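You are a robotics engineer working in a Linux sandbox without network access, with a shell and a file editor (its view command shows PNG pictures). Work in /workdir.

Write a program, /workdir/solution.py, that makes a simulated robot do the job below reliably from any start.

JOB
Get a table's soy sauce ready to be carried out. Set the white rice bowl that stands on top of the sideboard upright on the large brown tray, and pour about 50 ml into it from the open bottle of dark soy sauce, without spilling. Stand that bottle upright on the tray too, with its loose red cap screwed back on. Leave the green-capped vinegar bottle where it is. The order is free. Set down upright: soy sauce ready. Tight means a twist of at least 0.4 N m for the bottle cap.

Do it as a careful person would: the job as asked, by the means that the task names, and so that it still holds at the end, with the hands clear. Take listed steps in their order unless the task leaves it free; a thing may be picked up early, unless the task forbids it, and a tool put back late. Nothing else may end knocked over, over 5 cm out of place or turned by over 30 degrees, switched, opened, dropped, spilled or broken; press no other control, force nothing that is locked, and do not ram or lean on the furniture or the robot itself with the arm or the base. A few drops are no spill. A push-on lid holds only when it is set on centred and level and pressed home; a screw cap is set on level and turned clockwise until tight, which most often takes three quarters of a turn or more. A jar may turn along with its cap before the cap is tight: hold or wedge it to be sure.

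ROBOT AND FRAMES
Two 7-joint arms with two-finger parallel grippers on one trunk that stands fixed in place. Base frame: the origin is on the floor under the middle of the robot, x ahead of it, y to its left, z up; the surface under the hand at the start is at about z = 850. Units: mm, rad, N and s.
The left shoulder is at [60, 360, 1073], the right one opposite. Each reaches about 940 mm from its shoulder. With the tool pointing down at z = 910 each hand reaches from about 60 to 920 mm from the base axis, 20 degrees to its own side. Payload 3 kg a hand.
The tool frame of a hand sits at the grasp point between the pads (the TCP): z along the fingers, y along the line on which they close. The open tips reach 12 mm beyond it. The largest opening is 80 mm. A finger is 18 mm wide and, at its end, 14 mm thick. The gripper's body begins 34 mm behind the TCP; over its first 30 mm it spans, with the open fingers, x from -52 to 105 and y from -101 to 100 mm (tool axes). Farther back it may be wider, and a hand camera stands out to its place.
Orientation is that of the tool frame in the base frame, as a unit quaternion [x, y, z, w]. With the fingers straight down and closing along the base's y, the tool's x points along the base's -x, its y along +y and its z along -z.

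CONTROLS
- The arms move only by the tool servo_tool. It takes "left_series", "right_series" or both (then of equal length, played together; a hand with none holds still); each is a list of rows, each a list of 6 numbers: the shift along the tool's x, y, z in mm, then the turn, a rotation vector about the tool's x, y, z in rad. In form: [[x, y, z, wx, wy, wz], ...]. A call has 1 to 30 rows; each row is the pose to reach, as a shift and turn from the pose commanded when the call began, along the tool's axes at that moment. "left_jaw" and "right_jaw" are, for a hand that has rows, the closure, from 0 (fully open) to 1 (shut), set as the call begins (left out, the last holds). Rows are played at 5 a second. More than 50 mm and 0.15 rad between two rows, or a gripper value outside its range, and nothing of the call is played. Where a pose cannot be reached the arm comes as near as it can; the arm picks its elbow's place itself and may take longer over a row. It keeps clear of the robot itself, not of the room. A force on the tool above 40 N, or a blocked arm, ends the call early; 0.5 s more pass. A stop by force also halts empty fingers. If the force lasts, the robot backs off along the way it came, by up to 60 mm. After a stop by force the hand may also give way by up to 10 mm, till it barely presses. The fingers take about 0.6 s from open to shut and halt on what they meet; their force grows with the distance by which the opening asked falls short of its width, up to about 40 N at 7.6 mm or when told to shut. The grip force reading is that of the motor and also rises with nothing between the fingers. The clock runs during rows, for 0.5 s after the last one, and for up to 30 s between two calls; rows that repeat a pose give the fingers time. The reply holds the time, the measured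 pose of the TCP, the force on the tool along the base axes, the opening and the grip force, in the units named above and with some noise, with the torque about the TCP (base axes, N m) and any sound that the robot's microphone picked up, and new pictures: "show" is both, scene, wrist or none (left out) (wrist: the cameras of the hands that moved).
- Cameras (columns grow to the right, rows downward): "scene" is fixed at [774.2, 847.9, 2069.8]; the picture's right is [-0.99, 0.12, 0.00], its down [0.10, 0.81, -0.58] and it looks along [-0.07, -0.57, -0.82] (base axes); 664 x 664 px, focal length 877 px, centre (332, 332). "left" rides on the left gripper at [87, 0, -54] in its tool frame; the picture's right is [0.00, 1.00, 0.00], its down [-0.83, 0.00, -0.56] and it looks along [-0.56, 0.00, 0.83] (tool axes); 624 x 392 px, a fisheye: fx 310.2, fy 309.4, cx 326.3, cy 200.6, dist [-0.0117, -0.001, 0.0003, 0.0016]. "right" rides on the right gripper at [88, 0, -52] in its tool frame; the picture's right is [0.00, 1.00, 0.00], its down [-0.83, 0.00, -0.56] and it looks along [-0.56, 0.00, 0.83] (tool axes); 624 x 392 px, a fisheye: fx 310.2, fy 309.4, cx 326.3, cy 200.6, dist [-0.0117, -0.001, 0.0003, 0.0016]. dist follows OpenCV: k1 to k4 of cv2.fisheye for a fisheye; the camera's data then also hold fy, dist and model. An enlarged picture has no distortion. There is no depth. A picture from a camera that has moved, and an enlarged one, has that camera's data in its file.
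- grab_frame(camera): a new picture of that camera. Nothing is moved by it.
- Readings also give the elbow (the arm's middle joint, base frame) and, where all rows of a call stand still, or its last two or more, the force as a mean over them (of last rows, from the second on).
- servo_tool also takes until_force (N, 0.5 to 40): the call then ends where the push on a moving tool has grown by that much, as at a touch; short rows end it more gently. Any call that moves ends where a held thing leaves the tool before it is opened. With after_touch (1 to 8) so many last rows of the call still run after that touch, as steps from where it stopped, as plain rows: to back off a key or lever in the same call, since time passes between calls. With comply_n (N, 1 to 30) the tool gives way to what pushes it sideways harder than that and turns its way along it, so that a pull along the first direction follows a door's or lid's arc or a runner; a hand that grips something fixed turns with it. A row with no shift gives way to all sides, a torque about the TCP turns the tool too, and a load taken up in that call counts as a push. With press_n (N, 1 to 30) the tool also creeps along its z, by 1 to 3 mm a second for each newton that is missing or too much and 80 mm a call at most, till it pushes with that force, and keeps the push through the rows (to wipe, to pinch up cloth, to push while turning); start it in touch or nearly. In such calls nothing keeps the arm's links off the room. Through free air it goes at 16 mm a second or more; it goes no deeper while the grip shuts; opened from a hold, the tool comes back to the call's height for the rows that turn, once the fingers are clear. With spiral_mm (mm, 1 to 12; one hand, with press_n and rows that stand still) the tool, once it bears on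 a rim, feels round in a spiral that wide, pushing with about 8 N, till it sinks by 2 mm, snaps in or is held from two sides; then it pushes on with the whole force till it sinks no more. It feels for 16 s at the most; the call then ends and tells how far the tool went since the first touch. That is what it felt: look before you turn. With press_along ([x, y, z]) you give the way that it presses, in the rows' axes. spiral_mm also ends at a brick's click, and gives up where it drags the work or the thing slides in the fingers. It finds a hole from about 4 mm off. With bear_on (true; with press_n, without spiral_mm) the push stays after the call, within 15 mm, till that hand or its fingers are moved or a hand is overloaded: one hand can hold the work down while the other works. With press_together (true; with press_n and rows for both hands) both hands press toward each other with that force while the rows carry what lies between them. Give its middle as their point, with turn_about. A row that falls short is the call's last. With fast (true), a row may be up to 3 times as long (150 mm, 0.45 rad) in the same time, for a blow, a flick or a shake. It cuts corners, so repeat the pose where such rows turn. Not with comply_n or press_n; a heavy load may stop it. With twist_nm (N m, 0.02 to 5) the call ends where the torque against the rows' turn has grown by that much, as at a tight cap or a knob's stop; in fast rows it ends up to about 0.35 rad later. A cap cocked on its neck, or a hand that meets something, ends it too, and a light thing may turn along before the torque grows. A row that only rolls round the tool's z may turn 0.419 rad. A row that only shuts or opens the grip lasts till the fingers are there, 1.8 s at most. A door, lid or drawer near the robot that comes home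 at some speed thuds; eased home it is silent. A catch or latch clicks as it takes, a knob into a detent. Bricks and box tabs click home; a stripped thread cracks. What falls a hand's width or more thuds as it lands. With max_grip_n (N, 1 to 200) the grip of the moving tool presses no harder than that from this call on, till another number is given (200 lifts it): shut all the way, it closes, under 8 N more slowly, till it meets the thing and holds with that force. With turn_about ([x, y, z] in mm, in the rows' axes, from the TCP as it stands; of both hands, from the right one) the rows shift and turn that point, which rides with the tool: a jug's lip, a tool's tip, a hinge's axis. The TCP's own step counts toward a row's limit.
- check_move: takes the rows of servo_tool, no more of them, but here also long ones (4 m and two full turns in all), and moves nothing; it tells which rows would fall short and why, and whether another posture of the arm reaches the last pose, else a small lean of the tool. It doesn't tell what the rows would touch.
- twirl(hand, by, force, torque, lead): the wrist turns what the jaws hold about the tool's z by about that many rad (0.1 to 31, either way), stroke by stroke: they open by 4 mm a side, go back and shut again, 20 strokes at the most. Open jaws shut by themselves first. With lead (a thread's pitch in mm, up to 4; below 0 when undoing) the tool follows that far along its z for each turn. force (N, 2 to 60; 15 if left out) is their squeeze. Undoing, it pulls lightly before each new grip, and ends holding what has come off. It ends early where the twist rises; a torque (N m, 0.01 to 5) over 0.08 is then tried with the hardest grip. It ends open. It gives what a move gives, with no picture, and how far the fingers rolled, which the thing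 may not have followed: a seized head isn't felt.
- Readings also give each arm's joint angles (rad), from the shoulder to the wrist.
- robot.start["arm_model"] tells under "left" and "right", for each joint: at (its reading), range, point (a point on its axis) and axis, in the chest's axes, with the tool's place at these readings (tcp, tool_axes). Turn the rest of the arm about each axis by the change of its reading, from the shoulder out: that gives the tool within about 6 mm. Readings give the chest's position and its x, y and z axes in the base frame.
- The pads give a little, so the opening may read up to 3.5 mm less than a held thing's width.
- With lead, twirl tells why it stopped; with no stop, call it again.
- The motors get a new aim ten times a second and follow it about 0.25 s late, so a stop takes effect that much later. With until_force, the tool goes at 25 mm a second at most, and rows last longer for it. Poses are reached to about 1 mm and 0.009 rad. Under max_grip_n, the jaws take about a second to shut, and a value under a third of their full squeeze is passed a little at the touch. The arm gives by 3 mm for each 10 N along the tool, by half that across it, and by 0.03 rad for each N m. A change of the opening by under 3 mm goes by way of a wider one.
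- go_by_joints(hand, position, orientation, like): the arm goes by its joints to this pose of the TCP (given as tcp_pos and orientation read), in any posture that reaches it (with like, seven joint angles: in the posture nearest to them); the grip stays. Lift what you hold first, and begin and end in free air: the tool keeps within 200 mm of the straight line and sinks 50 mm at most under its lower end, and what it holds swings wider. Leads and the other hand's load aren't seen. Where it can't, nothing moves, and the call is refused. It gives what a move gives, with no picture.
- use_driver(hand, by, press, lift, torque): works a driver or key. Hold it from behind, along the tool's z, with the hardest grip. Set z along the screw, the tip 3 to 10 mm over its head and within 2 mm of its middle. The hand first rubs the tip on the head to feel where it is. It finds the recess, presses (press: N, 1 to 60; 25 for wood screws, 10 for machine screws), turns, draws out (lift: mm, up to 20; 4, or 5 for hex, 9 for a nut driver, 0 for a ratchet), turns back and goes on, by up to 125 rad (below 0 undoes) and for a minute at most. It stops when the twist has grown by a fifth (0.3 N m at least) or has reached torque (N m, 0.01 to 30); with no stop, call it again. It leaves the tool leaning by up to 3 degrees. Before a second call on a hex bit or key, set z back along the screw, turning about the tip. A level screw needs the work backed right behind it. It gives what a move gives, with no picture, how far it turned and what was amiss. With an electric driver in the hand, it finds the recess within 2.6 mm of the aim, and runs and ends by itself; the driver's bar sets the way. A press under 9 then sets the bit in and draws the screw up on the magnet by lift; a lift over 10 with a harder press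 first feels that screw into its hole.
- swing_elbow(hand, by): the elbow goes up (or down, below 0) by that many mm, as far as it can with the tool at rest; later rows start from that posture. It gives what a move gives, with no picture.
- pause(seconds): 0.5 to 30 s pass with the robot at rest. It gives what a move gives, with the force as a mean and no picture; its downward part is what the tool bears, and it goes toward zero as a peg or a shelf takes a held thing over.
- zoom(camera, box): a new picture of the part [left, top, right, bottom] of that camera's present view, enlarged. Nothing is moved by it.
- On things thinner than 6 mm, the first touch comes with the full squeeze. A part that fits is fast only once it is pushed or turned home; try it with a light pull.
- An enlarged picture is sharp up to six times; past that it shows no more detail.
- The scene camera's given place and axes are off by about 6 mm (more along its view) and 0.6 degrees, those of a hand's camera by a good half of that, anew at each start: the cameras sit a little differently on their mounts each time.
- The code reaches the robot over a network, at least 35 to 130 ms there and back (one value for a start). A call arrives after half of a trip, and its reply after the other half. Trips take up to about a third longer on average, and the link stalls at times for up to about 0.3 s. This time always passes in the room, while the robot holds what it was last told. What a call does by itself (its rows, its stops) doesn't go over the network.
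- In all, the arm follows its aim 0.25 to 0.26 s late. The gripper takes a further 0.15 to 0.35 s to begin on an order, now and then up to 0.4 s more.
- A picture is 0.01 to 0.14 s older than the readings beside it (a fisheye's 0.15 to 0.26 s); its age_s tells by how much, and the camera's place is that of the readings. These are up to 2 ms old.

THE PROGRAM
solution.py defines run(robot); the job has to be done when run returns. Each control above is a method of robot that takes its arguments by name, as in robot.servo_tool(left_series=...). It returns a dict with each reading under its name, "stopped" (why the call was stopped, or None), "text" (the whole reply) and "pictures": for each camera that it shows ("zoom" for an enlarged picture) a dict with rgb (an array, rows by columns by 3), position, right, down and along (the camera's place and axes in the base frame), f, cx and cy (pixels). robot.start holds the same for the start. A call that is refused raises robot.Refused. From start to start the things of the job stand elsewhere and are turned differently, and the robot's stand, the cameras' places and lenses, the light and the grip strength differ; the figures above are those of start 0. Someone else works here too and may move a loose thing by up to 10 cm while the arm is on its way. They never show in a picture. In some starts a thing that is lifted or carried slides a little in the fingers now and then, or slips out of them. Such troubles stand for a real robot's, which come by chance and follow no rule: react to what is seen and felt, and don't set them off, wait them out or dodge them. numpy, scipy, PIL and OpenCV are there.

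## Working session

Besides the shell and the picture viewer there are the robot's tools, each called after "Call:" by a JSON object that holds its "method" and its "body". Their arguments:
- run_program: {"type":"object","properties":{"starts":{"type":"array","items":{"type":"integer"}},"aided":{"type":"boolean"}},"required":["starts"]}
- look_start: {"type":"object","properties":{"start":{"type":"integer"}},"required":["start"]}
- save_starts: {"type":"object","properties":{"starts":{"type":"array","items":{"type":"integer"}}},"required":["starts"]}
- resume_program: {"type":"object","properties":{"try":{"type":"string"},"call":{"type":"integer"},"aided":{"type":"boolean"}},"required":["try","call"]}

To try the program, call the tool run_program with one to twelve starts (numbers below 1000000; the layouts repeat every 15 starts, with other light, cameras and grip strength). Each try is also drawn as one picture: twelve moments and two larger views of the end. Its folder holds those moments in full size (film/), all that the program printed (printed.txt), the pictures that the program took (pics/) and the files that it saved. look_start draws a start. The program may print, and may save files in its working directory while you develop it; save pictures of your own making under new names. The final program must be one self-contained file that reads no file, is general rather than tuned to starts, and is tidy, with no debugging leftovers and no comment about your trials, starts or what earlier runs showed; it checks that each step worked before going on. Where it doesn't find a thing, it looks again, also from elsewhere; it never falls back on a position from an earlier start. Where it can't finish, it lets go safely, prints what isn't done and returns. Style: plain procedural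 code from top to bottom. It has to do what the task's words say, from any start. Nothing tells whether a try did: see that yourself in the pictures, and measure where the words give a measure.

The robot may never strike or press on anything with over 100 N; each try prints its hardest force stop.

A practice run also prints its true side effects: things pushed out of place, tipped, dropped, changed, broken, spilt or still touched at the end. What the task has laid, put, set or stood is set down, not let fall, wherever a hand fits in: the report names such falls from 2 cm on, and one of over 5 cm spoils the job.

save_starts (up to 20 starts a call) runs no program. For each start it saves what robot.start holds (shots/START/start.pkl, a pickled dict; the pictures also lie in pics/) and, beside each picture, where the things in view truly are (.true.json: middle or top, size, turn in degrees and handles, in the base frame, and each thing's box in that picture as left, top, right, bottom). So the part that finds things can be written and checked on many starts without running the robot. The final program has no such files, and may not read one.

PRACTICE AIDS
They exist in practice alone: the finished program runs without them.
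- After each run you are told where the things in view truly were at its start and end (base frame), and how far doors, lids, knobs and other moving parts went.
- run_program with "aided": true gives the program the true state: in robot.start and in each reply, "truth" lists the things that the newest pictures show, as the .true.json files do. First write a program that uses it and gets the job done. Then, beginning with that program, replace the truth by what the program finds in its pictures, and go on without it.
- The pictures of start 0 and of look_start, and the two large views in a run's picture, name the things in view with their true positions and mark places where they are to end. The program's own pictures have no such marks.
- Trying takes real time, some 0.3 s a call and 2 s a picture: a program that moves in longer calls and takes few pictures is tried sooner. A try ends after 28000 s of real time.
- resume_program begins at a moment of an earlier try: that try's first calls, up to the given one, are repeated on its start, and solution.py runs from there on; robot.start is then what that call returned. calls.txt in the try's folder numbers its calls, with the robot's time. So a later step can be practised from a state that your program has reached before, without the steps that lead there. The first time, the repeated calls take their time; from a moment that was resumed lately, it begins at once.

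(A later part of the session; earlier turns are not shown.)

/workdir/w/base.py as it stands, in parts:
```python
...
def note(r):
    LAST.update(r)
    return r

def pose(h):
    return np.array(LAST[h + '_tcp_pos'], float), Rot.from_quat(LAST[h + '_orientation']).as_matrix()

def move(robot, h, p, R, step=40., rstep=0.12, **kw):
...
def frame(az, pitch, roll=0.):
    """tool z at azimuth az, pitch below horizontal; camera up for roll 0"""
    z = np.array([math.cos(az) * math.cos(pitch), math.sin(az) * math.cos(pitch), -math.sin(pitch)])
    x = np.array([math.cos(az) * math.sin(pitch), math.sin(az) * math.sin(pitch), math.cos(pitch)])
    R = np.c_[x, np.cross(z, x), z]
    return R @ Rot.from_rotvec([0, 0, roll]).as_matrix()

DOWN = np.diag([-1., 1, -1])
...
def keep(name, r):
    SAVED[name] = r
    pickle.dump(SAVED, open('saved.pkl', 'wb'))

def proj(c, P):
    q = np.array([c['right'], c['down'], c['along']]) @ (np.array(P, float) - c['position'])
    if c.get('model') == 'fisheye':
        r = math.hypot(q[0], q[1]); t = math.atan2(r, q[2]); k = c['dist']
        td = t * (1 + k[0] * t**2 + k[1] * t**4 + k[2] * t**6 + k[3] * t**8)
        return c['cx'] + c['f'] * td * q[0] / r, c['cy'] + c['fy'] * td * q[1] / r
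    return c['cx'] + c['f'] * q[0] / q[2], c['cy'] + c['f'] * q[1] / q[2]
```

```bash
cd /workdir; ls -R runs/002_start2; head -c 9000 runs/002_start2/printed.txt | grep -v "^{'name"; cat runs/002_start2/calls.txt | cut -c1-200
```

```text
runs/002_start2:
calls.txt
film
film.png
pics
printed.txt
saved.pkl
solution.py

runs/002_start2/film:
00_0s.png
01_8s.png
02_14s.png
03_14s.png
04_20s.png
05_50s.png
06_81s.png
07_81s.png
08_88s.png
09_88s.png
10_92s.png
11_92s.png

runs/002_start2/pics:
000_left.json
000_left.png
000_right.json
000_right.png
000_scene.json
000_scene.png
013_scene.json
013_scene.png
014_zoom.json
014_zoom.png
015_right.json
015_right.png
016_right.json
016_right.png
017_zoom.json
017_zoom.png
021_left.json
021_left.png
021_scene.json
021_scene.png
022_zoom.json
022_zoom.png
0.5 1.4108600616455078 t: 1.2
left_tcp_pos: [509.0, 302.2, 1201.2]
left_orientation: [-0.001, 1.0, 0.0, 0.0]
left_contact_force: [-0.4, 0.0, -0.6]
left_mean force: [-0.14, -0.15, -0.06]
left_moment: [0.02, 0.01, 0.03]
left_width: 80.1
left_grasp_force: 0.1
left_joint angles: [0.038, -0.342, 0.075, 2.098, 0.026, 1.384, 0.106]
left_elbow: [30.5, 353.3, 1400.0]
right_tcp_pos: [615.6, -267.8, 1150.7]
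right_orientation: [0.0, 1.0, 0.0, 0.0]
right_contact_force: [0.0, -0.3, 0.1]
right_mean force: [0.07, -0.07, 0.13]
right_moment: [-0.01, -0.03, 0.02]
right_width: 80.0
right_grasp_force: 0.0
right_joint angles: [0.098, 0.003, 0.066, 1.857, 0.0, 1.279, 0.164]
right_elbow: [141.5, -348.3, 1388.5]
chest position: [-0.0, -0.1, 1073.1]
chest axes: [[1.0, 0.0, 0.0], [0.0, 1.0, 0.0], [0.0, 0.0, 1.0]] {'left_contact_force': [-0.4, 0.0, -0.6], 'left_mean force': [-0.14, -0.15, -0.06], 'left_moment': [0.02, 0.01, 0.03], 'left_grasp_force': 0.1, 'right_contact_force': [0.0, -0.3, 0.1], 'right_mean force': [0.07, -0.07, 0.13], 'right_moment': [-0.01, -0.03, 0.02], 'right_grasp_force': 0.0}
1 1.8386766910552979  {'left_contact_force': [0.5, -0.3, -0.2], 'left_mean force': [0.0, 0.02, 0.02], 'left_moment': [0.01, -0.02, -0.03], 'left_grasp_force': 0.1, 'right_contact_force': [0.1, 0.0, -0.4], 'right_mean force': [-0.03, -0.07, -0.15], 'right_moment': [-0.02, 0.04, 0.0], 'right_grasp_force': 0.0}
5 5.736912727355957  {'left_contact_force': [-1.0, 0.3, -0.3], 'left_mean force': [-0.03, 0.11, 0.1], 'left_moment': [0.03, 0.0, -0.01], 'left_grasp_force': 0.0, 'right_contact_force': [1.0, -0.2, 0.8], 'right_mean force': [-0.05, -0.09, 0.02], 'right_moment': [0.03, -0.01, 0.0], 'right_grasp_force': 0.1}
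5 6.946061611175537  {'left_contact_force': [0.6, 0.3, 0.2], 'left_mean force': [0.16, -0.06, -0.09], 'left_moment': [0.01, 0.0, 0.03], 'left_grasp_force': 0.1, 'right_contact_force': [-0.4, 0.3, 0.7], 'right_mean force': [0.0, 0.03, -0.08], 'right_moment': [0.01, -0.01, -0.03], 'right_grasp_force': 0.0}
5 6.3960418701171875  {'left_contact_force': [0.8, 0.2, 0.0], 'left_mean force': [0.05, -0.09, 0.09], 'left_moment': [0.0, 0.01, 0.01], 'left_grasp_force': 0.0, 'right_contact_force': [0.2, 0.3, 0.1], 'right_mean force': [-0.05, 0.0, -0.01], 'right_moment': [0.0, -0.06, 0.01], 'right_grasp_force': 0.1}
30 30.72769570350647  {'left_contact_force': [0.3, -0.4, 0.4], 'left_mean force': [-0.04, 0.0, 0.06], 'left_moment': [0.0, 0.0, 0.01], 'left_grasp_force': 0.0, 'right_contact_force': [-0.3, 0.3, 0.0], 'right_mean force': [0.04, -0.01, 0.01], 'right_moment': [0.0, -0.01, 0.0], 'right_grasp_force': 0.1}
30 29.69620990753174  {'left_contact_force': [0.1, 0.2, -0.2], 'left_mean force': [-0.03, 0.01, -0.01], 'left_moment': [-0.03, 0.03, 0.01], 'left_grasp_force': 0.0, 'right_contact_force': [0.1, 0.2, -0.3], 'right_mean force': [0.01, 0.01, -0.04], 'right_moment': [0.0, -0.02, 0.02], 'right_grasp_force': 0.0}
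taken
6.04 times; it has an f, cx and cy of its own {'position': array([ 759.5,  787.4, 1706. ]), 'right': array([-0.9736,  0.2282,  0.    ]), 'down': array([ 0.1736,  0.7405, -0.6493]), 'along': array([-0.1482, -0.6322, -0.7605]), 'f': 3515.6, 'cx': 247.5, 'cy': 621.7, 'age_s': 0.106, 'rgb': (664, 664, 3)}
4.172284841537476 t: 82.8
left_tcp_pos: [509.0, 302.0, 1201.2]
left_orientation: [0.0, 1.0, 0.0, 0.0]
left_contact_force: [-0.4, 0.4, 1.1]
left_moment: [0.01, 0.01, -0.01]
left_width: 80.1
left_grasp_force: 0.1
left_joint angles: [0.038, -0.342, 0.075, 2.098, 0.026, 1.386, 0.106]
left_elbow: [30.5, 353.3, 1400.0]
right_tcp_pos: [499.7, -149.4, 1050.0]
right_orientation: [0.0, 1.0, -0.001, 0.001]
right_contact_force: [-0.2, -0.4, 0.0]
right_moment: [0.01, 0.0, -0.02]
right_width: 80.0
right_grasp_force: 0.1
right_joint angles: [0.227, -0.159, 0.215, 2.304, 0.037, 0.991, 0.419]
right_elbow: [86.7, -336.4, 1399.3]
right joints allow a turn about the tool's z of: [1.571, -4.014]
chest position: [-0.0, -0.2, 1073.1]
chest axes: [[1.0, 0.0, 0.0], [0.0, 1.0, 0.0001], [0.0, -0.0001, 1.0]]
6.10 times; it has an f, cx and cy of its own {'position': array([ 654. , -109.9, 1052.8]), 'right': array([-3.0e-04,  1.0e+00, -2.4e-03]), 'down': array([0.8286, 0.0017, 0.5599]), 'along': array([ 0.5599, -0.0019, -0.8286]), 'f': 1892.5, 'cx': 313.5, 'cy': 372.7, 'age_s': 0.195, 'rgb': (624, 624, 3)}
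4.021827697753906 t: 90.4
left_tcp_pos: [552.5, 200.3, 1049.8]
left_orientation: [0.521, -0.52, 0.479, 0.479]
left_contact_force: [-0.2, -0.2, 0.0]
left_moment: [-0.01, 0.01, 0.01]
left_width: 80.1
left_grasp_force: 0.0
left_joint angles: [-0.222, 0.143, 0.133, 2.297, 1.436, 1.55, 0.702]
left_elbow: [185.9, 377.0, 1377.7]
right_tcp_pos: [549.9, -350.9, 1198.1]
right_orientation: [0.0, 1.0, 0.0, 0.0]
right_contact_force: [0.3, -0.8, 0.2]
right_moment: [0.03, -0.01, 0.01]
right_width: 80.0
right_grasp_force: 0.1
right_joint angles: [-0.014, -0.227, 0.03, 1.995, 0.007, 1.374, 0.012]
right_elbow: [69.2, -359.5, 1397.8]
chest position: [-0.0, -0.1, 1073.1]
chest axes: [[1.0, 0.0, 0.0], [0.0, 1.0, 0.0001], [0.0, -0.0001, 1.0]]
t: 91.6
left_tcp_pos: [551.8, 130.6, 959.2]
left_orientation: [-0.521, 0.524, -0.477, -0.476]
left_contact_force: [0.7, 0.0, -0.3]
left_moment: [0.01, -0.01, 0.0]
left_width: 80.1
left_grasp_force: 0.0
left_joint angles: [-0.126, 0.347, 0.201, 2.271, 1.543, 1.403, 0.529]
left_elbow: [244.2, 366.9, 1345.4]
right_tcp_pos: [549.9, -350.5, 1198.1]
right_orientation: [0.0, 1.0, 0.0, 0.0]
right_contact_force: [0.0, 0.1, 0.9]
right_moment: [0.02, -0.01, 0.01]
right_width: 80.0
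right_grasp_force: 0.0
right_joint angles: [-0.014, -0.227, 0.03, 1.995, 0.007, 1.374, 0.012]
right_elbow: [69.2, -359.5, 1397.8]
left joints allow a turn about the tool's z of: [4.014, -1.396]
chest position: [-0.1, -0.1, 1073.1]
chest axes: [[1.0, 0.0, 0.0001], [0.0, 1.0, 0.0], [-0.0001, 0.0, 1.0]]
1 1.2 s pause
2 2.8 s pause
3 8.4 s pause
4 14.0 s pause
5 19.7 s pause
6 50.3 s pause
7 80.9 s pause
8 81.0 s grab_frame
9 81.2 s zoom
10 82.8 s servo_tool
11 84.9 s servo_tool
12 85.0 s zoom
13 87.7 s servo_tool
14 90.4 s go_by_joints
15 91.6 s servo_tool
16 91.8 s zoom
```

View /workdir/runs/002_start2/film.png

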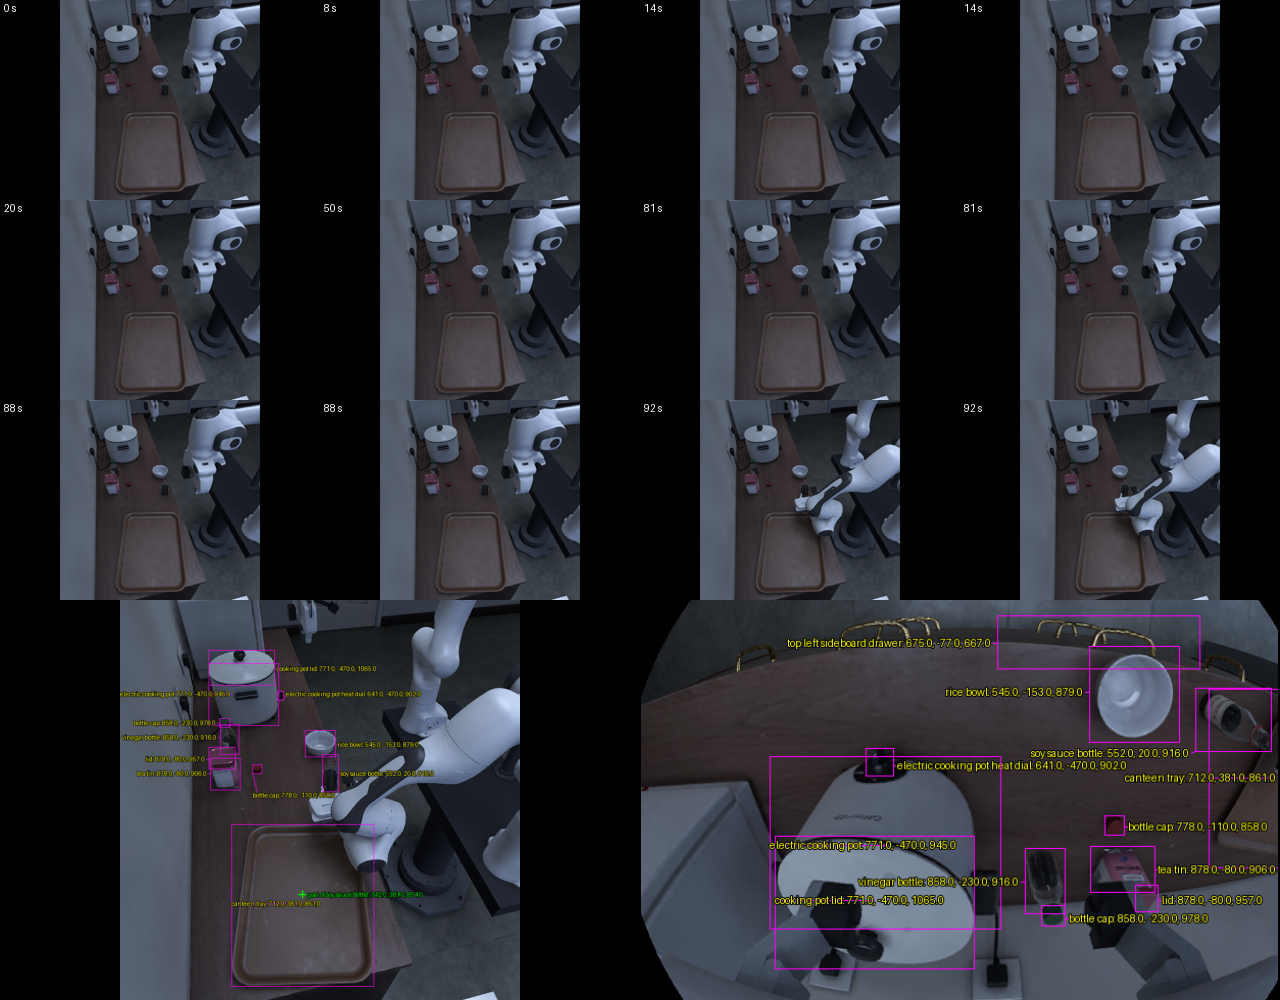

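```bash
cd /workdir; cat > w/sheet.py <<'EOF'
import sys, numpy as np
from PIL import Image, ImageDraw
def sheet(ims, out, cols=3, gain=1.0, labels=None, scale=1.0):
    ims=[np.array(Image.open(i).convert('RGB')) if isinstance(i,str) else i for i in ims]
    ims=[np.array(Image.fromarray(np.clip(255*(i/255.)**(1/gain),0,255).astype(np.uint8)).resize((int(i.shape[1]*scale),int(i.shape[0]*scale)),Image.LANCZOS)) for i in ims]
    rows=[ims[i:i+cols] for i in range(0,len(ims),cols)]
    W=max(sum(i.shape[1] for i in r) for r in rows); H=sum(max(i.shape[0] for i in r) for r in rows)
    S=Image.new('RGB',(W,H)); d=ImageDraw.Draw(S); y=0; k=0
    for r in rows:
        x=0
        for i in r:
            S.paste(Image.fromarray(i if i.ndim==3 else np.dstack([i]*3)),(x,y))
            if labels: d.text((x+3,y+3),str(labels[k]),fill=(255,255,0))
            x+=i.shape[1]; k+=1
        y+=max(i.shape[0] for i in r)
    S.save(out)
if __name__=='__main__':
    sheet(sys.argv[5:],sys.argv[1],int(sys.argv[2]),float(sys.argv[3]),[a.split('/')[-1] for a in sys.argv[5:]],float(sys.argv[4]))
EOF
cd runs/002_start2/pics; python3 /workdir/w/sheet.py /workdir/w/v.png 3 1.5 1 014_zoom.png 017_zoom.png 022_zoom.png 015_right.png 016_right.png 021_left.png
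```

```text
(no output)
```

View /workdir/w/v.png

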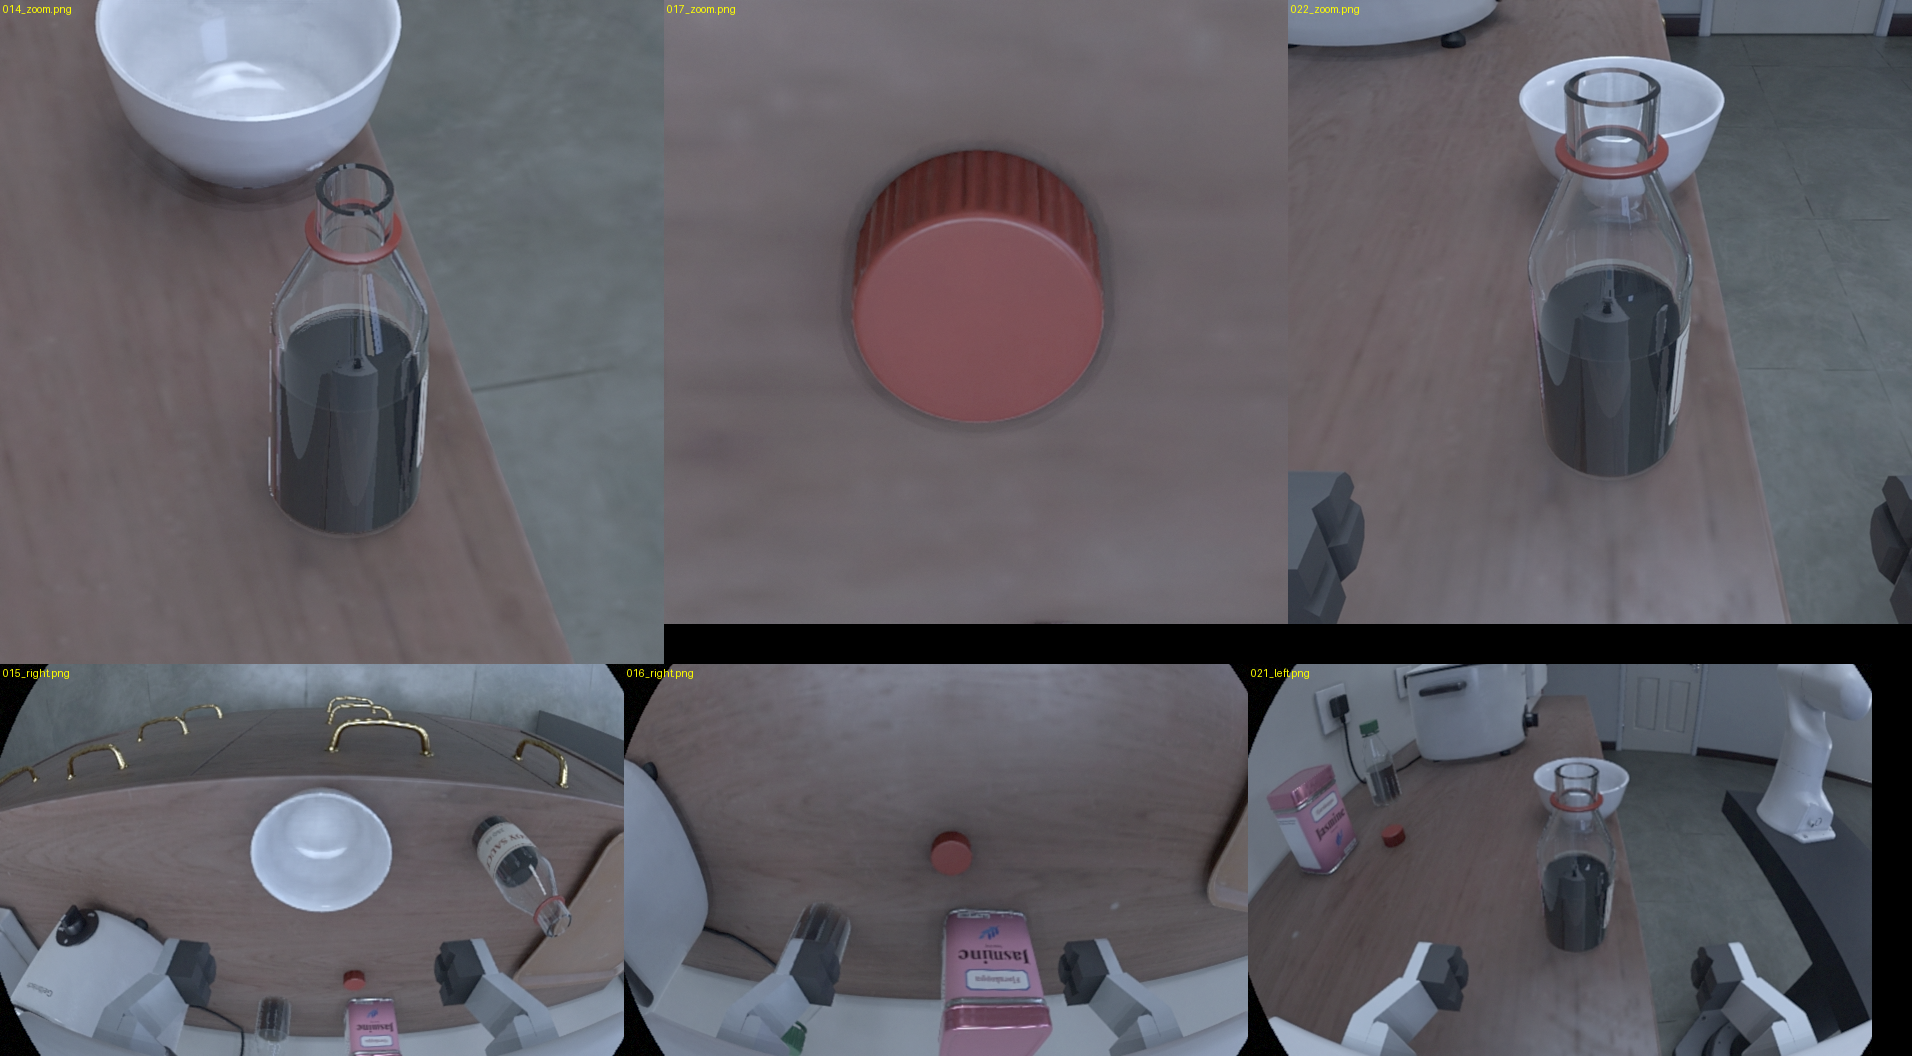

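```bash
cd /workdir; python3 -c "
import pickle,numpy as np
from scipy.spatial.transform import Rotation as Rot
np.set_printoptions(precision=3,suppress=True,linewidth=200)
import sys; sys.path.insert(0,'w')
from sheet import sheet
ims=[]
for s in range(12):
    d=pickle.load(open(f'shots/{s}/start.pkl','rb'))
    out=[]
    for h in ('left','right'):
        c=d['pictures'][h]; R=Rot.from_quat(d[h+'_orientation']).as_matrix(); p=np.array(d[h+'_tcp_pos'])
        out+=[R.T@(c['position']-p),R.T@c['along'],c['f'],c['cx'],c['cy'],c['rgb'].shape]
    print(s,*out)
    ims.append(d['pictures']['right']['rgb'])
sheet(ims,'w/v.png',3,1.3)
"
```

```text
0 [ 87.4  -0.3 -53.4] [-0.562  0.     0.827] 310.2 326.3 200.6 (392, 624, 3) [ 87.8   0.2 -52.4] [-0.562  0.     0.827] 310.2 326.3 200.6 (392, 624, 3)
1 [ 85.1  -0.3 -53.2] [-0.562  0.     0.827] 310.2 326.3 200.6 (392, 624, 3) [ 87.5  -0.7 -54. ] [-0.562  0.001  0.827] 310.2 326.3 200.6 (392, 624, 3)
2 [ 86.6  -1.3 -53.4] [-0.562 -0.001  0.827] 310.2 326.3 200.6 (392, 624, 3) [ 87.2   0.2 -53.8] [-0.562 -0.001  0.827] 310.2 326.3 200.6 (392, 624, 3)
3 [ 85.6   0.1 -53.3] [-0.563  0.     0.826] 310.2 326.3 200.6 (392, 624, 3) [ 86.8  -0.7 -53.8] [-0.563 -0.     0.826] 310.2 326.3 200.6 (392, 624, 3)
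4 [ 87.398   1.075 -53.3  ] [-0.563  0.001  0.827] 310.2 326.3 200.6 (392, 624, 3) [ 86.    0.2 -53.7] [-0.563  0.002  0.827] 310.2 326.3 200.6 (392, 624, 3)
5 [ 85.5  -0.6 -53.4] [-0.562  0.001  0.827] 310.2 326.3 200.6 (392, 624, 3) [ 87.3  -0.5 -53.6] [-0.562  0.     0.827] 310.2 326.3 200.6 (392, 624, 3)
6 [ 88.4  -0.8 -52.9] [-0.563 -0.001  0.827] 310.2 326.3 200.6 (392, 624, 3) [ 86.4   0.8 -53.8] [-0.563 -0.001  0.827] 310.2 326.3 200.6 (392, 624, 3)
7 [ 87.6   0.4 -53.2] [-0.563  0.002  0.826] 310.2 326.3 200.6 (392, 624, 3) [ 86.1   0.2 -53.8] [-0.563  0.002  0.827] 310.2 326.3 200.6 (392, 624, 3)
8 [ 87.7  -0.4 -53.1] [-0.563  0.     0.827] 310.2 326.3 200.6 (392, 624, 3) [ 86.4   0.8 -53.7] [-0.563  0.     0.827] 310.2 326.3 200.6 (392, 624, 3)
9 [ 88.   -0.1 -53.3] [-0.563 -0.002  0.826] 310.2 326.3 200.6 (392, 624, 3) [ 86.1   0.8 -53.8] [-0.564 -0.002  0.826] 310.2 326.3 200.6 (392, 624, 3)
10 [ 87.8   0.2 -53.2] [-0.561  0.001  0.828] 310.2 326.3 200.6 (392, 624, 3) [ 85.8   0.3 -53.8] [-0.561  0.001  0.828] 310.2 326.3 200.6 (392, 624, 3)
11 [ 86.5  -1.1 -53. ] [-0.563  0.     0.827] 310.2 326.3 200.6 (392, 624, 3) [ 87.1   0.2 -53.8] [-0.562  0.     0.827] 310.2 326.3 200.6 (392, 624, 3)
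```

View /workdir/w/v.png

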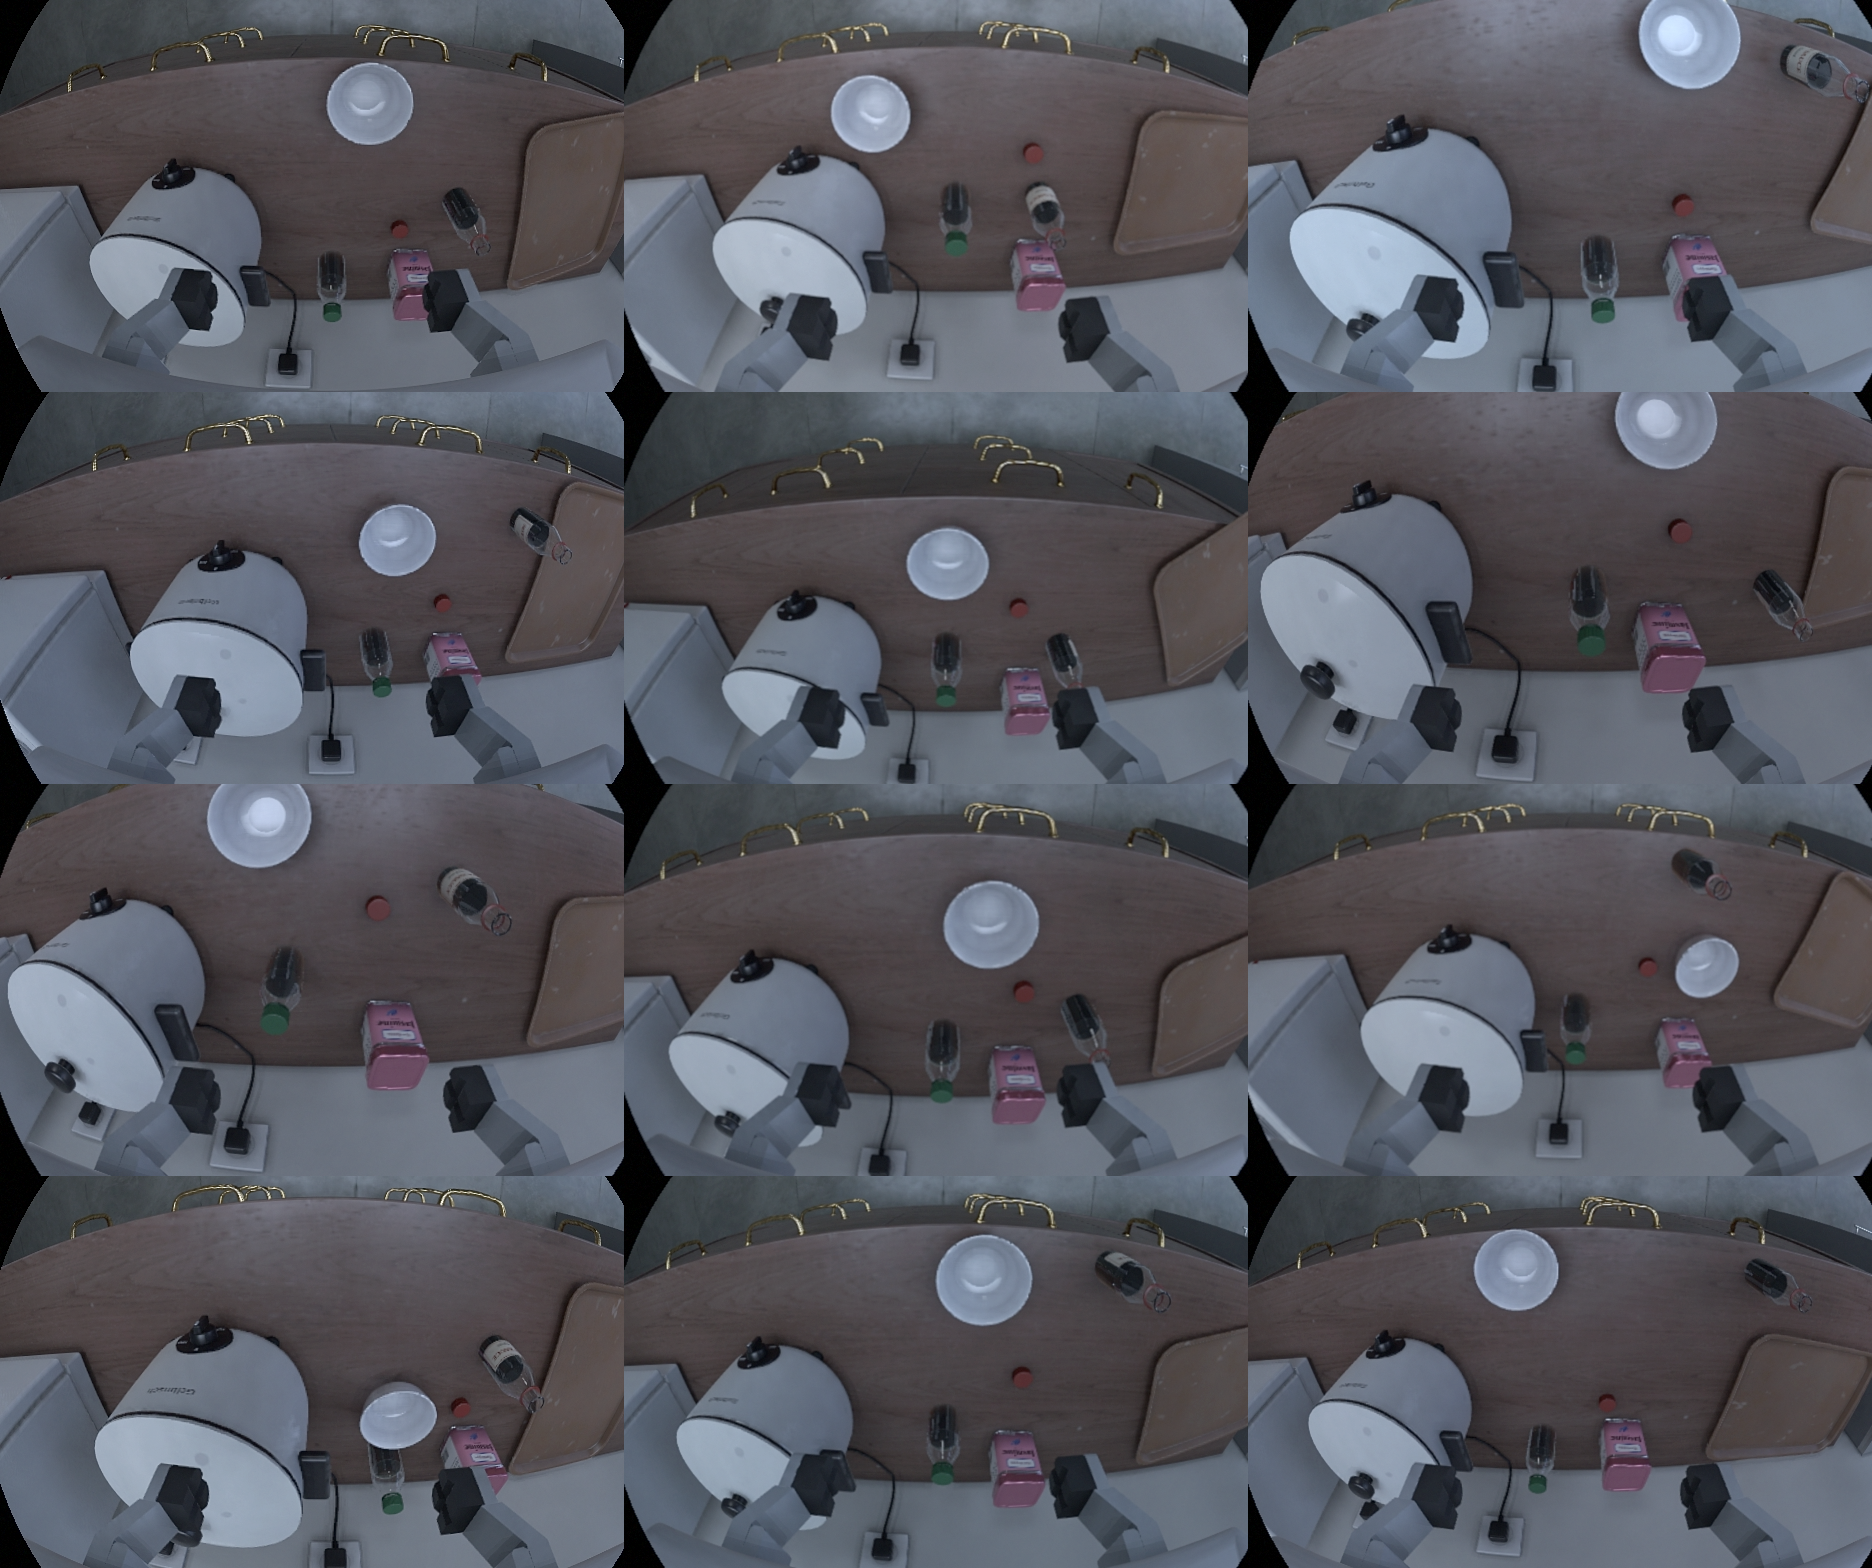

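```bash
cd /workdir; cat > w/kin.py <<'EOF'

ARM = {}

def read_arms(start):
    axes, origin = np.array(start['chest axes'], float).T, np.array(start['chest position'], float)
    for hand in ('left', 'right'):
        m = start['arm_model'][hand]
        axis = np.array(m['axis']) @ axes.T
        axis /= np.linalg.norm(axis, axis=1)[:, None]
        cross = np.array([[[0, -z, y], [z, 0, -x], [-y, x, 0]] for x, y, z in axis])
        ARM[hand] = dict(at=np.array(m['at']), low=np.array(m['range'])[:, 0], high=np.array(m['range'])[:, 1],
                         point=np.array(m['point']) @ axes.T + origin, axis=axis, cross=cross, cross2=cross @ cross,
                         tcp=axes @ m['tcp'] + origin, tool=axes @ np.array(m['tool_axes']).T)

def forward(hand, q):
    a = ARM[hand]
    d = (q - a['at'])[:, None, None]
    turns = np.eye(3) + np.sin(d) * a['cross'] + (1 - np.cos(d)) * a['cross2']
    R, t, points, axes = np.eye(3), np.zeros(3), [], []
    for turn, point, axis in zip(turns, a['point'], a['axis']):
        points.append(R @ point + t)
        axes.append(R @ axis)
        R = R @ turn
        t = points[-1] - R @ point
    return R @ a['tcp'] + t, R @ a['tool'], np.array(points), np.array(axes)

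def inverse(hand, p, R, q, margin=0.1):
    a = ARM[hand]
    low, high = a['low'] + margin, a['high'] - margin
    q = np.clip(np.array(q, float), low, high)
    for i in range(60):
        p1, R1, points, axes = forward(hand, q)
        error = np.r_[(p - p1) / 300, Rot.from_matrix(R @ R1.T).as_rotvec()]
        if np.linalg.norm(error) < 1e-3:
            return q
        J = np.vstack([np.cross(axes, p1 - points).T / 300, axes.T])
        step = J.T @ np.linalg.solve(J @ J.T + 1e-3 * np.eye(6), error)
        stuck = ((q <= low) & (step < 0)) | ((q >= high) & (step > 0))
        if stuck.any():
            J[:, stuck] = 0
            step = J.T @ np.linalg.solve(J @ J.T + 1e-3 * np.eye(6), error)
        q = np.clip(q + step * min(1, 0.4 / np.abs(step).max()), low, high)
    return None
EOF
cat > w/e2.py <<'EOF'
def quat(R): return [float(v) for v in Rot.from_matrix(R).as_quat()]
def zoom_at(robot, cam, c, P, half):
    u, v = proj(c, P); H, W = c['rgb'].shape[:2]
    return robot.zoom(camera=cam, box=[int(max(0,u - half)), int(max(0,v - half)), int(min(W,u + half)), int(min(H,v + half))])
def rows_to(h,p,R):
    p0, R0 = pose(h)
    return [[float(v) for v in np.r_[R0.T @ (np.array(p, float) - p0), Rot.from_matrix(R0.T @ R).as_rotvec()]]]
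def run(robot):
    note(robot.start); read_arms(robot.start)
    sc = robot.start['pictures']['scene']
    P = np.array([520., 150, 1130])
    v = sc['position'] - P; v /= np.linalg.norm(v)
    # tool y toward the camera
    z = np.array([0.6,0,-1.]); z -= v * (z @ v); z /= np.linalg.norm(z)
    R = np.c_[np.cross(v, z), v, z]
    r = move(robot, 'left', P, R); keep('a0', r)
    keep('a', zoom_at(robot, 'scene', sc, P - 90 * z, 110))
    R = R @ Rot.from_rotvec([0,0,math.pi/2]).as_matrix()
    r = move(robot, 'left', P, R); keep('b0', r)
    keep('b', zoom_at(robot, 'scene', sc, P - 90 * z, 110))
    r = note(robot.pause(seconds=10)); print('bias', r['left_mean force'], r['right_mean force'])
    # two hands near each other in the air
    RL = frame(-math.pi/2, 0)
    r = note(robot.go_by_joints(hand='left', position=[520, 0, 1080], orientation=quat(RL)))
    print(r['left_joint angles'], r['left_tcp_pos'], forward('left', np.array(r['left_joint angles']))[0])
    r = note(robot.pause(seconds=10)); print('bias', r['left_mean force'], r['right_mean force'])
    r = move(robot, 'right', [520, -200, 1260], DOWN)
    r = move(robot, 'right', [520, 0, 1260], DOWN)
    print(r['right_joint angles'], r['right_tcp_pos'], forward('right', np.array(r['right_joint angles']))[0])
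    for yaw in (0, 45, 90, -45, -90, 180):
        Rr = Rot.from_euler('z', yaw, degrees=True).as_matrix() @ DOWN
        for dz in (110, 90, 80, 70, 60):
            try:
                c = robot.check_move(right_series=rows_to('right',[520,0,1260],Rr)+rows_to('right', [520, 0, 1080 + dz], Rr))
                print(yaw, dz, c['text'][:300], [k for k in c if k not in ('text',)] if yaw==0 and dz==110 else '')
            except robot.Refused as e:
                print(yaw, dz, 'refused', e)
    Rr = Rot.from_euler('z', 90, degrees=True).as_matrix() @ DOWN
    r = move(robot, 'right', [520, 0, 1260], Rr)
    r = move(robot, 'right', [520, 0, 1080+85], Rr, until_force=5, show='both'); print(r['text']); keep('near', r)
    keep('nearz', zoom_at(robot, 'scene', sc, [520,30,1170], 110))
EOF
cat w/base.py w/kin.py w/e2.py > solution.py
```

```text
(no output)
```

Call:
{"method": "run_program", "body": {"starts": [8], "aided": true}}

```text
start 8: the program ran to its end; ended at 46 s after 42 calls; force stops 0; side effects: none; picture: runs/003_start8/film.png
truly, at the start (base frame, mm): rice bowl middle [743.0, -74.0, 879.0], turned 89.0 degrees; tray top [744.0, 350.0, 854.0], turned 75.0 degrees; soy sauce bottle middle [593.0, -117.0, 916.0], turned 144.0 degrees; cooking pot lid middle [821.0, -470.0, 1065.0], turned -90.0 degrees; bottle cap middle [850.0, -280.0, 978.0], turned 90.0 degrees; electric cooking pot heat dial middle [691.0, -470.0, 902.0], turned to 210.0 degrees (shut 210.0, open 0.0); vinegar bottle middle [850.0, -280.0, 916.0], turned 90.0 degrees; canteen tray middle [744.0, 350.0, 861.0], turned 75.0 degrees; bottle cap middle [770.0, -160.0, 858.0], turned 90.0 degrees; electric cooking pot middle [821.0, -470.0, 945.0],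 turned -90.0 degrees
truly, at the end (base frame, mm): rice bowl middle [743.0, -74.0, 879.0], turned 89.0 degrees; tray top [744.0, 350.0, 854.0], turned 75.0 degrees; soy sauce bottle middle [593.0, -117.0, 916.0], turned 144.0 degrees; bottle cap middle [770.0, -160.0, 858.0], turned 90.0 degrees; lid middle [928.0, -80.0, 957.0], turned -95.0 degrees; bottle cap middle [850.0, -280.0, 978.0], turned 90.0 degrees
truly, parts that move: electric cooking pot heat dial turns from 210 (shut) to 0 (open) degrees: 210 at the start, 210 to 210 on the way, 210 at the end
2] [5.20028757e+02 6.56358239e-01 1.26116065e+03]
0 110 every row is in reach ['stopped', 'every row is in reach', 'truth', 'pictures']
0 90 every row is in reach 
0 80 every row is in reach 
0 70 every row is in reach 
0 60 every row is in reach 
45 110 every row is in reach 
45 90 every row is in reach 
45 80 every row is in reach 
45 70 every row is in reach 
45 60 every row is in reach 
90 110 every row is in reach 
90 90 every row is in reach 
90 80 every row is in reach 
90 70 every row is in reach 
90 60 every row is in reach 
-45 110 every row is in reach 
-45 90 every row is in reach 
-45 80 every row is in reach 
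-45 70 every row is in reach 
-45 60 every row is in reach 
-90 110 every row is in reach 
-90 90 every row is in reach 
-90 80 every row is in reach 
-90 70 every row is in reach 
-90 60 every row is in reach 
180 110 right hand would fall short: row 1, 2 (row 1: joint 7 at its end (1 is at the shoulder); short by 0.0 mm and 1.03 rad; another posture of the arm reaches the last pose) 
180 90 right hand would fall short: row 1, 2 (row 1: joint 7 at its end (1 is at the shoulder); short by 0.0 mm and 1.03 rad; another posture of the arm reaches the last pose) 
180 80 right hand would fall short: row 1, 2 (row 1: joint 7 at its end (1 is at the shoulder); short by 0.0 mm and 1.03 rad; another posture of the arm reaches the last pose) 
180 70 right hand would fall short: row 1, 2 (row 1: joint 7 at its end (1 is at the shoulder); short by 0.0 mm and 1.03 rad; another posture of the arm reaches the last pose) 
180 60 right hand would fall short: row 1, 2 (row 1: joint 7 at its end (1 is at the shoulder); short by 0.0 mm and 1.03 rad; another posture of the arm reaches the last pose) 
t: 46.0
left_tcp_pos: [520.1, 0.0, 1080.0]
left_orientation: [0.5, -0.5, 0.5, 0.5]
left_contact_force: [0.3, -0.5, 0.0]
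left_moment: [0.03, 0.01, 0.01]
left_width: 79.9
left_grasp_force: 0.1
left_joint angles: [2.152, -1.197, -1.499, 2.344, 1.035, 0.312, 0.831]
left_elbow: [289.6, 559.4, 1192.3]
right_tcp_pos: [520.8, 0.2, 1164.8]
right_orientation: [-0.707, 0.707, -0.001, 0.001]
right_contact_force: [0.5, -0.3, -0.1]
right_moment: [-0.02, 0.02, 0.02]
right_width: 79.5
right_grasp_force: 0.0
right_joint angles: [0.258, 0.073, 0.422, 1.744, -0.033, 1.328, -0.885]
right_elbow: [146.2, -302.5, 1384.4]
right joints allow a turn about the tool's z of: [2.967, -2.793]
chest position: [-0.0, -0.1, 1072.9]
chest axes: [[1.0, 0.0, 0.0], [0.0, 1.0, 0.0], [0.0, 0.0, 1.0]]
```

```bash
cd /workdir; head -5 runs/003_start8/printed.txt; python3 -c "
import pickle,numpy as np,cv2,sys
sys.path.insert(0,'w'); from sheet import sheet
exec(open('w/base.py').read())
S=pickle.load(open('runs/003_start8/saved.pkl','rb'))
ims=[]
for k,ax in (('a',0),('b',1)):
    r=S[k+'0']; c=S[k]['pictures']['zoom']; p=np.array(r['left_tcp_pos']); R=Rot.from_quat(r['left_orientation']).as_matrix()
    im=cv2.resize(np.clip(255*(c['rgb']/255.)**.6,0,255).astype(np.uint8),None,fx=1.4,fy=1.4)
    for x in range(-120,121,20):
        for z in range(-200,21,20):
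            q=np.zeros(3);q[ax]=x;q[2]=z
            u,v=proj(c,p+R@q); cv2.circle(im,(int(u*1.4),int(v*1.4)),2,(255,0,0) if x==0 or z==0 else (255,255,0),-1)
    ims.append(im)
ims+= [S['nearz']['pictures']['zoom']['rgb'],S['near']['pictures']['right']['rgb']]
sheet(ims,'w/v.png',2)
"
```

```text
bias [0.03, 0.07, 0.07] [0.03, 0.0, 0.03]
[2.152, -1.199, -1.499, 2.344, 1.035, 0.312, 0.833] [520.2, -0.2, 1080.2] [ 5.20031871e+02 -1.09093090e-01  1.08043720e+03]
bias [-0.02, -0.01, -0.03] [-0.02, -0.03, -0.04]
[0.325, 0.11, 0.37, 1.449, -0.042, 1.592, 0.695] [519.9, 1.2, 1261.2] [5.20028757e+02 6.56358239e-01 1.26116065e+03]
0 110 every row is in reach ['stopped', 'every row is in reach', 'truth', 'pictures']
```

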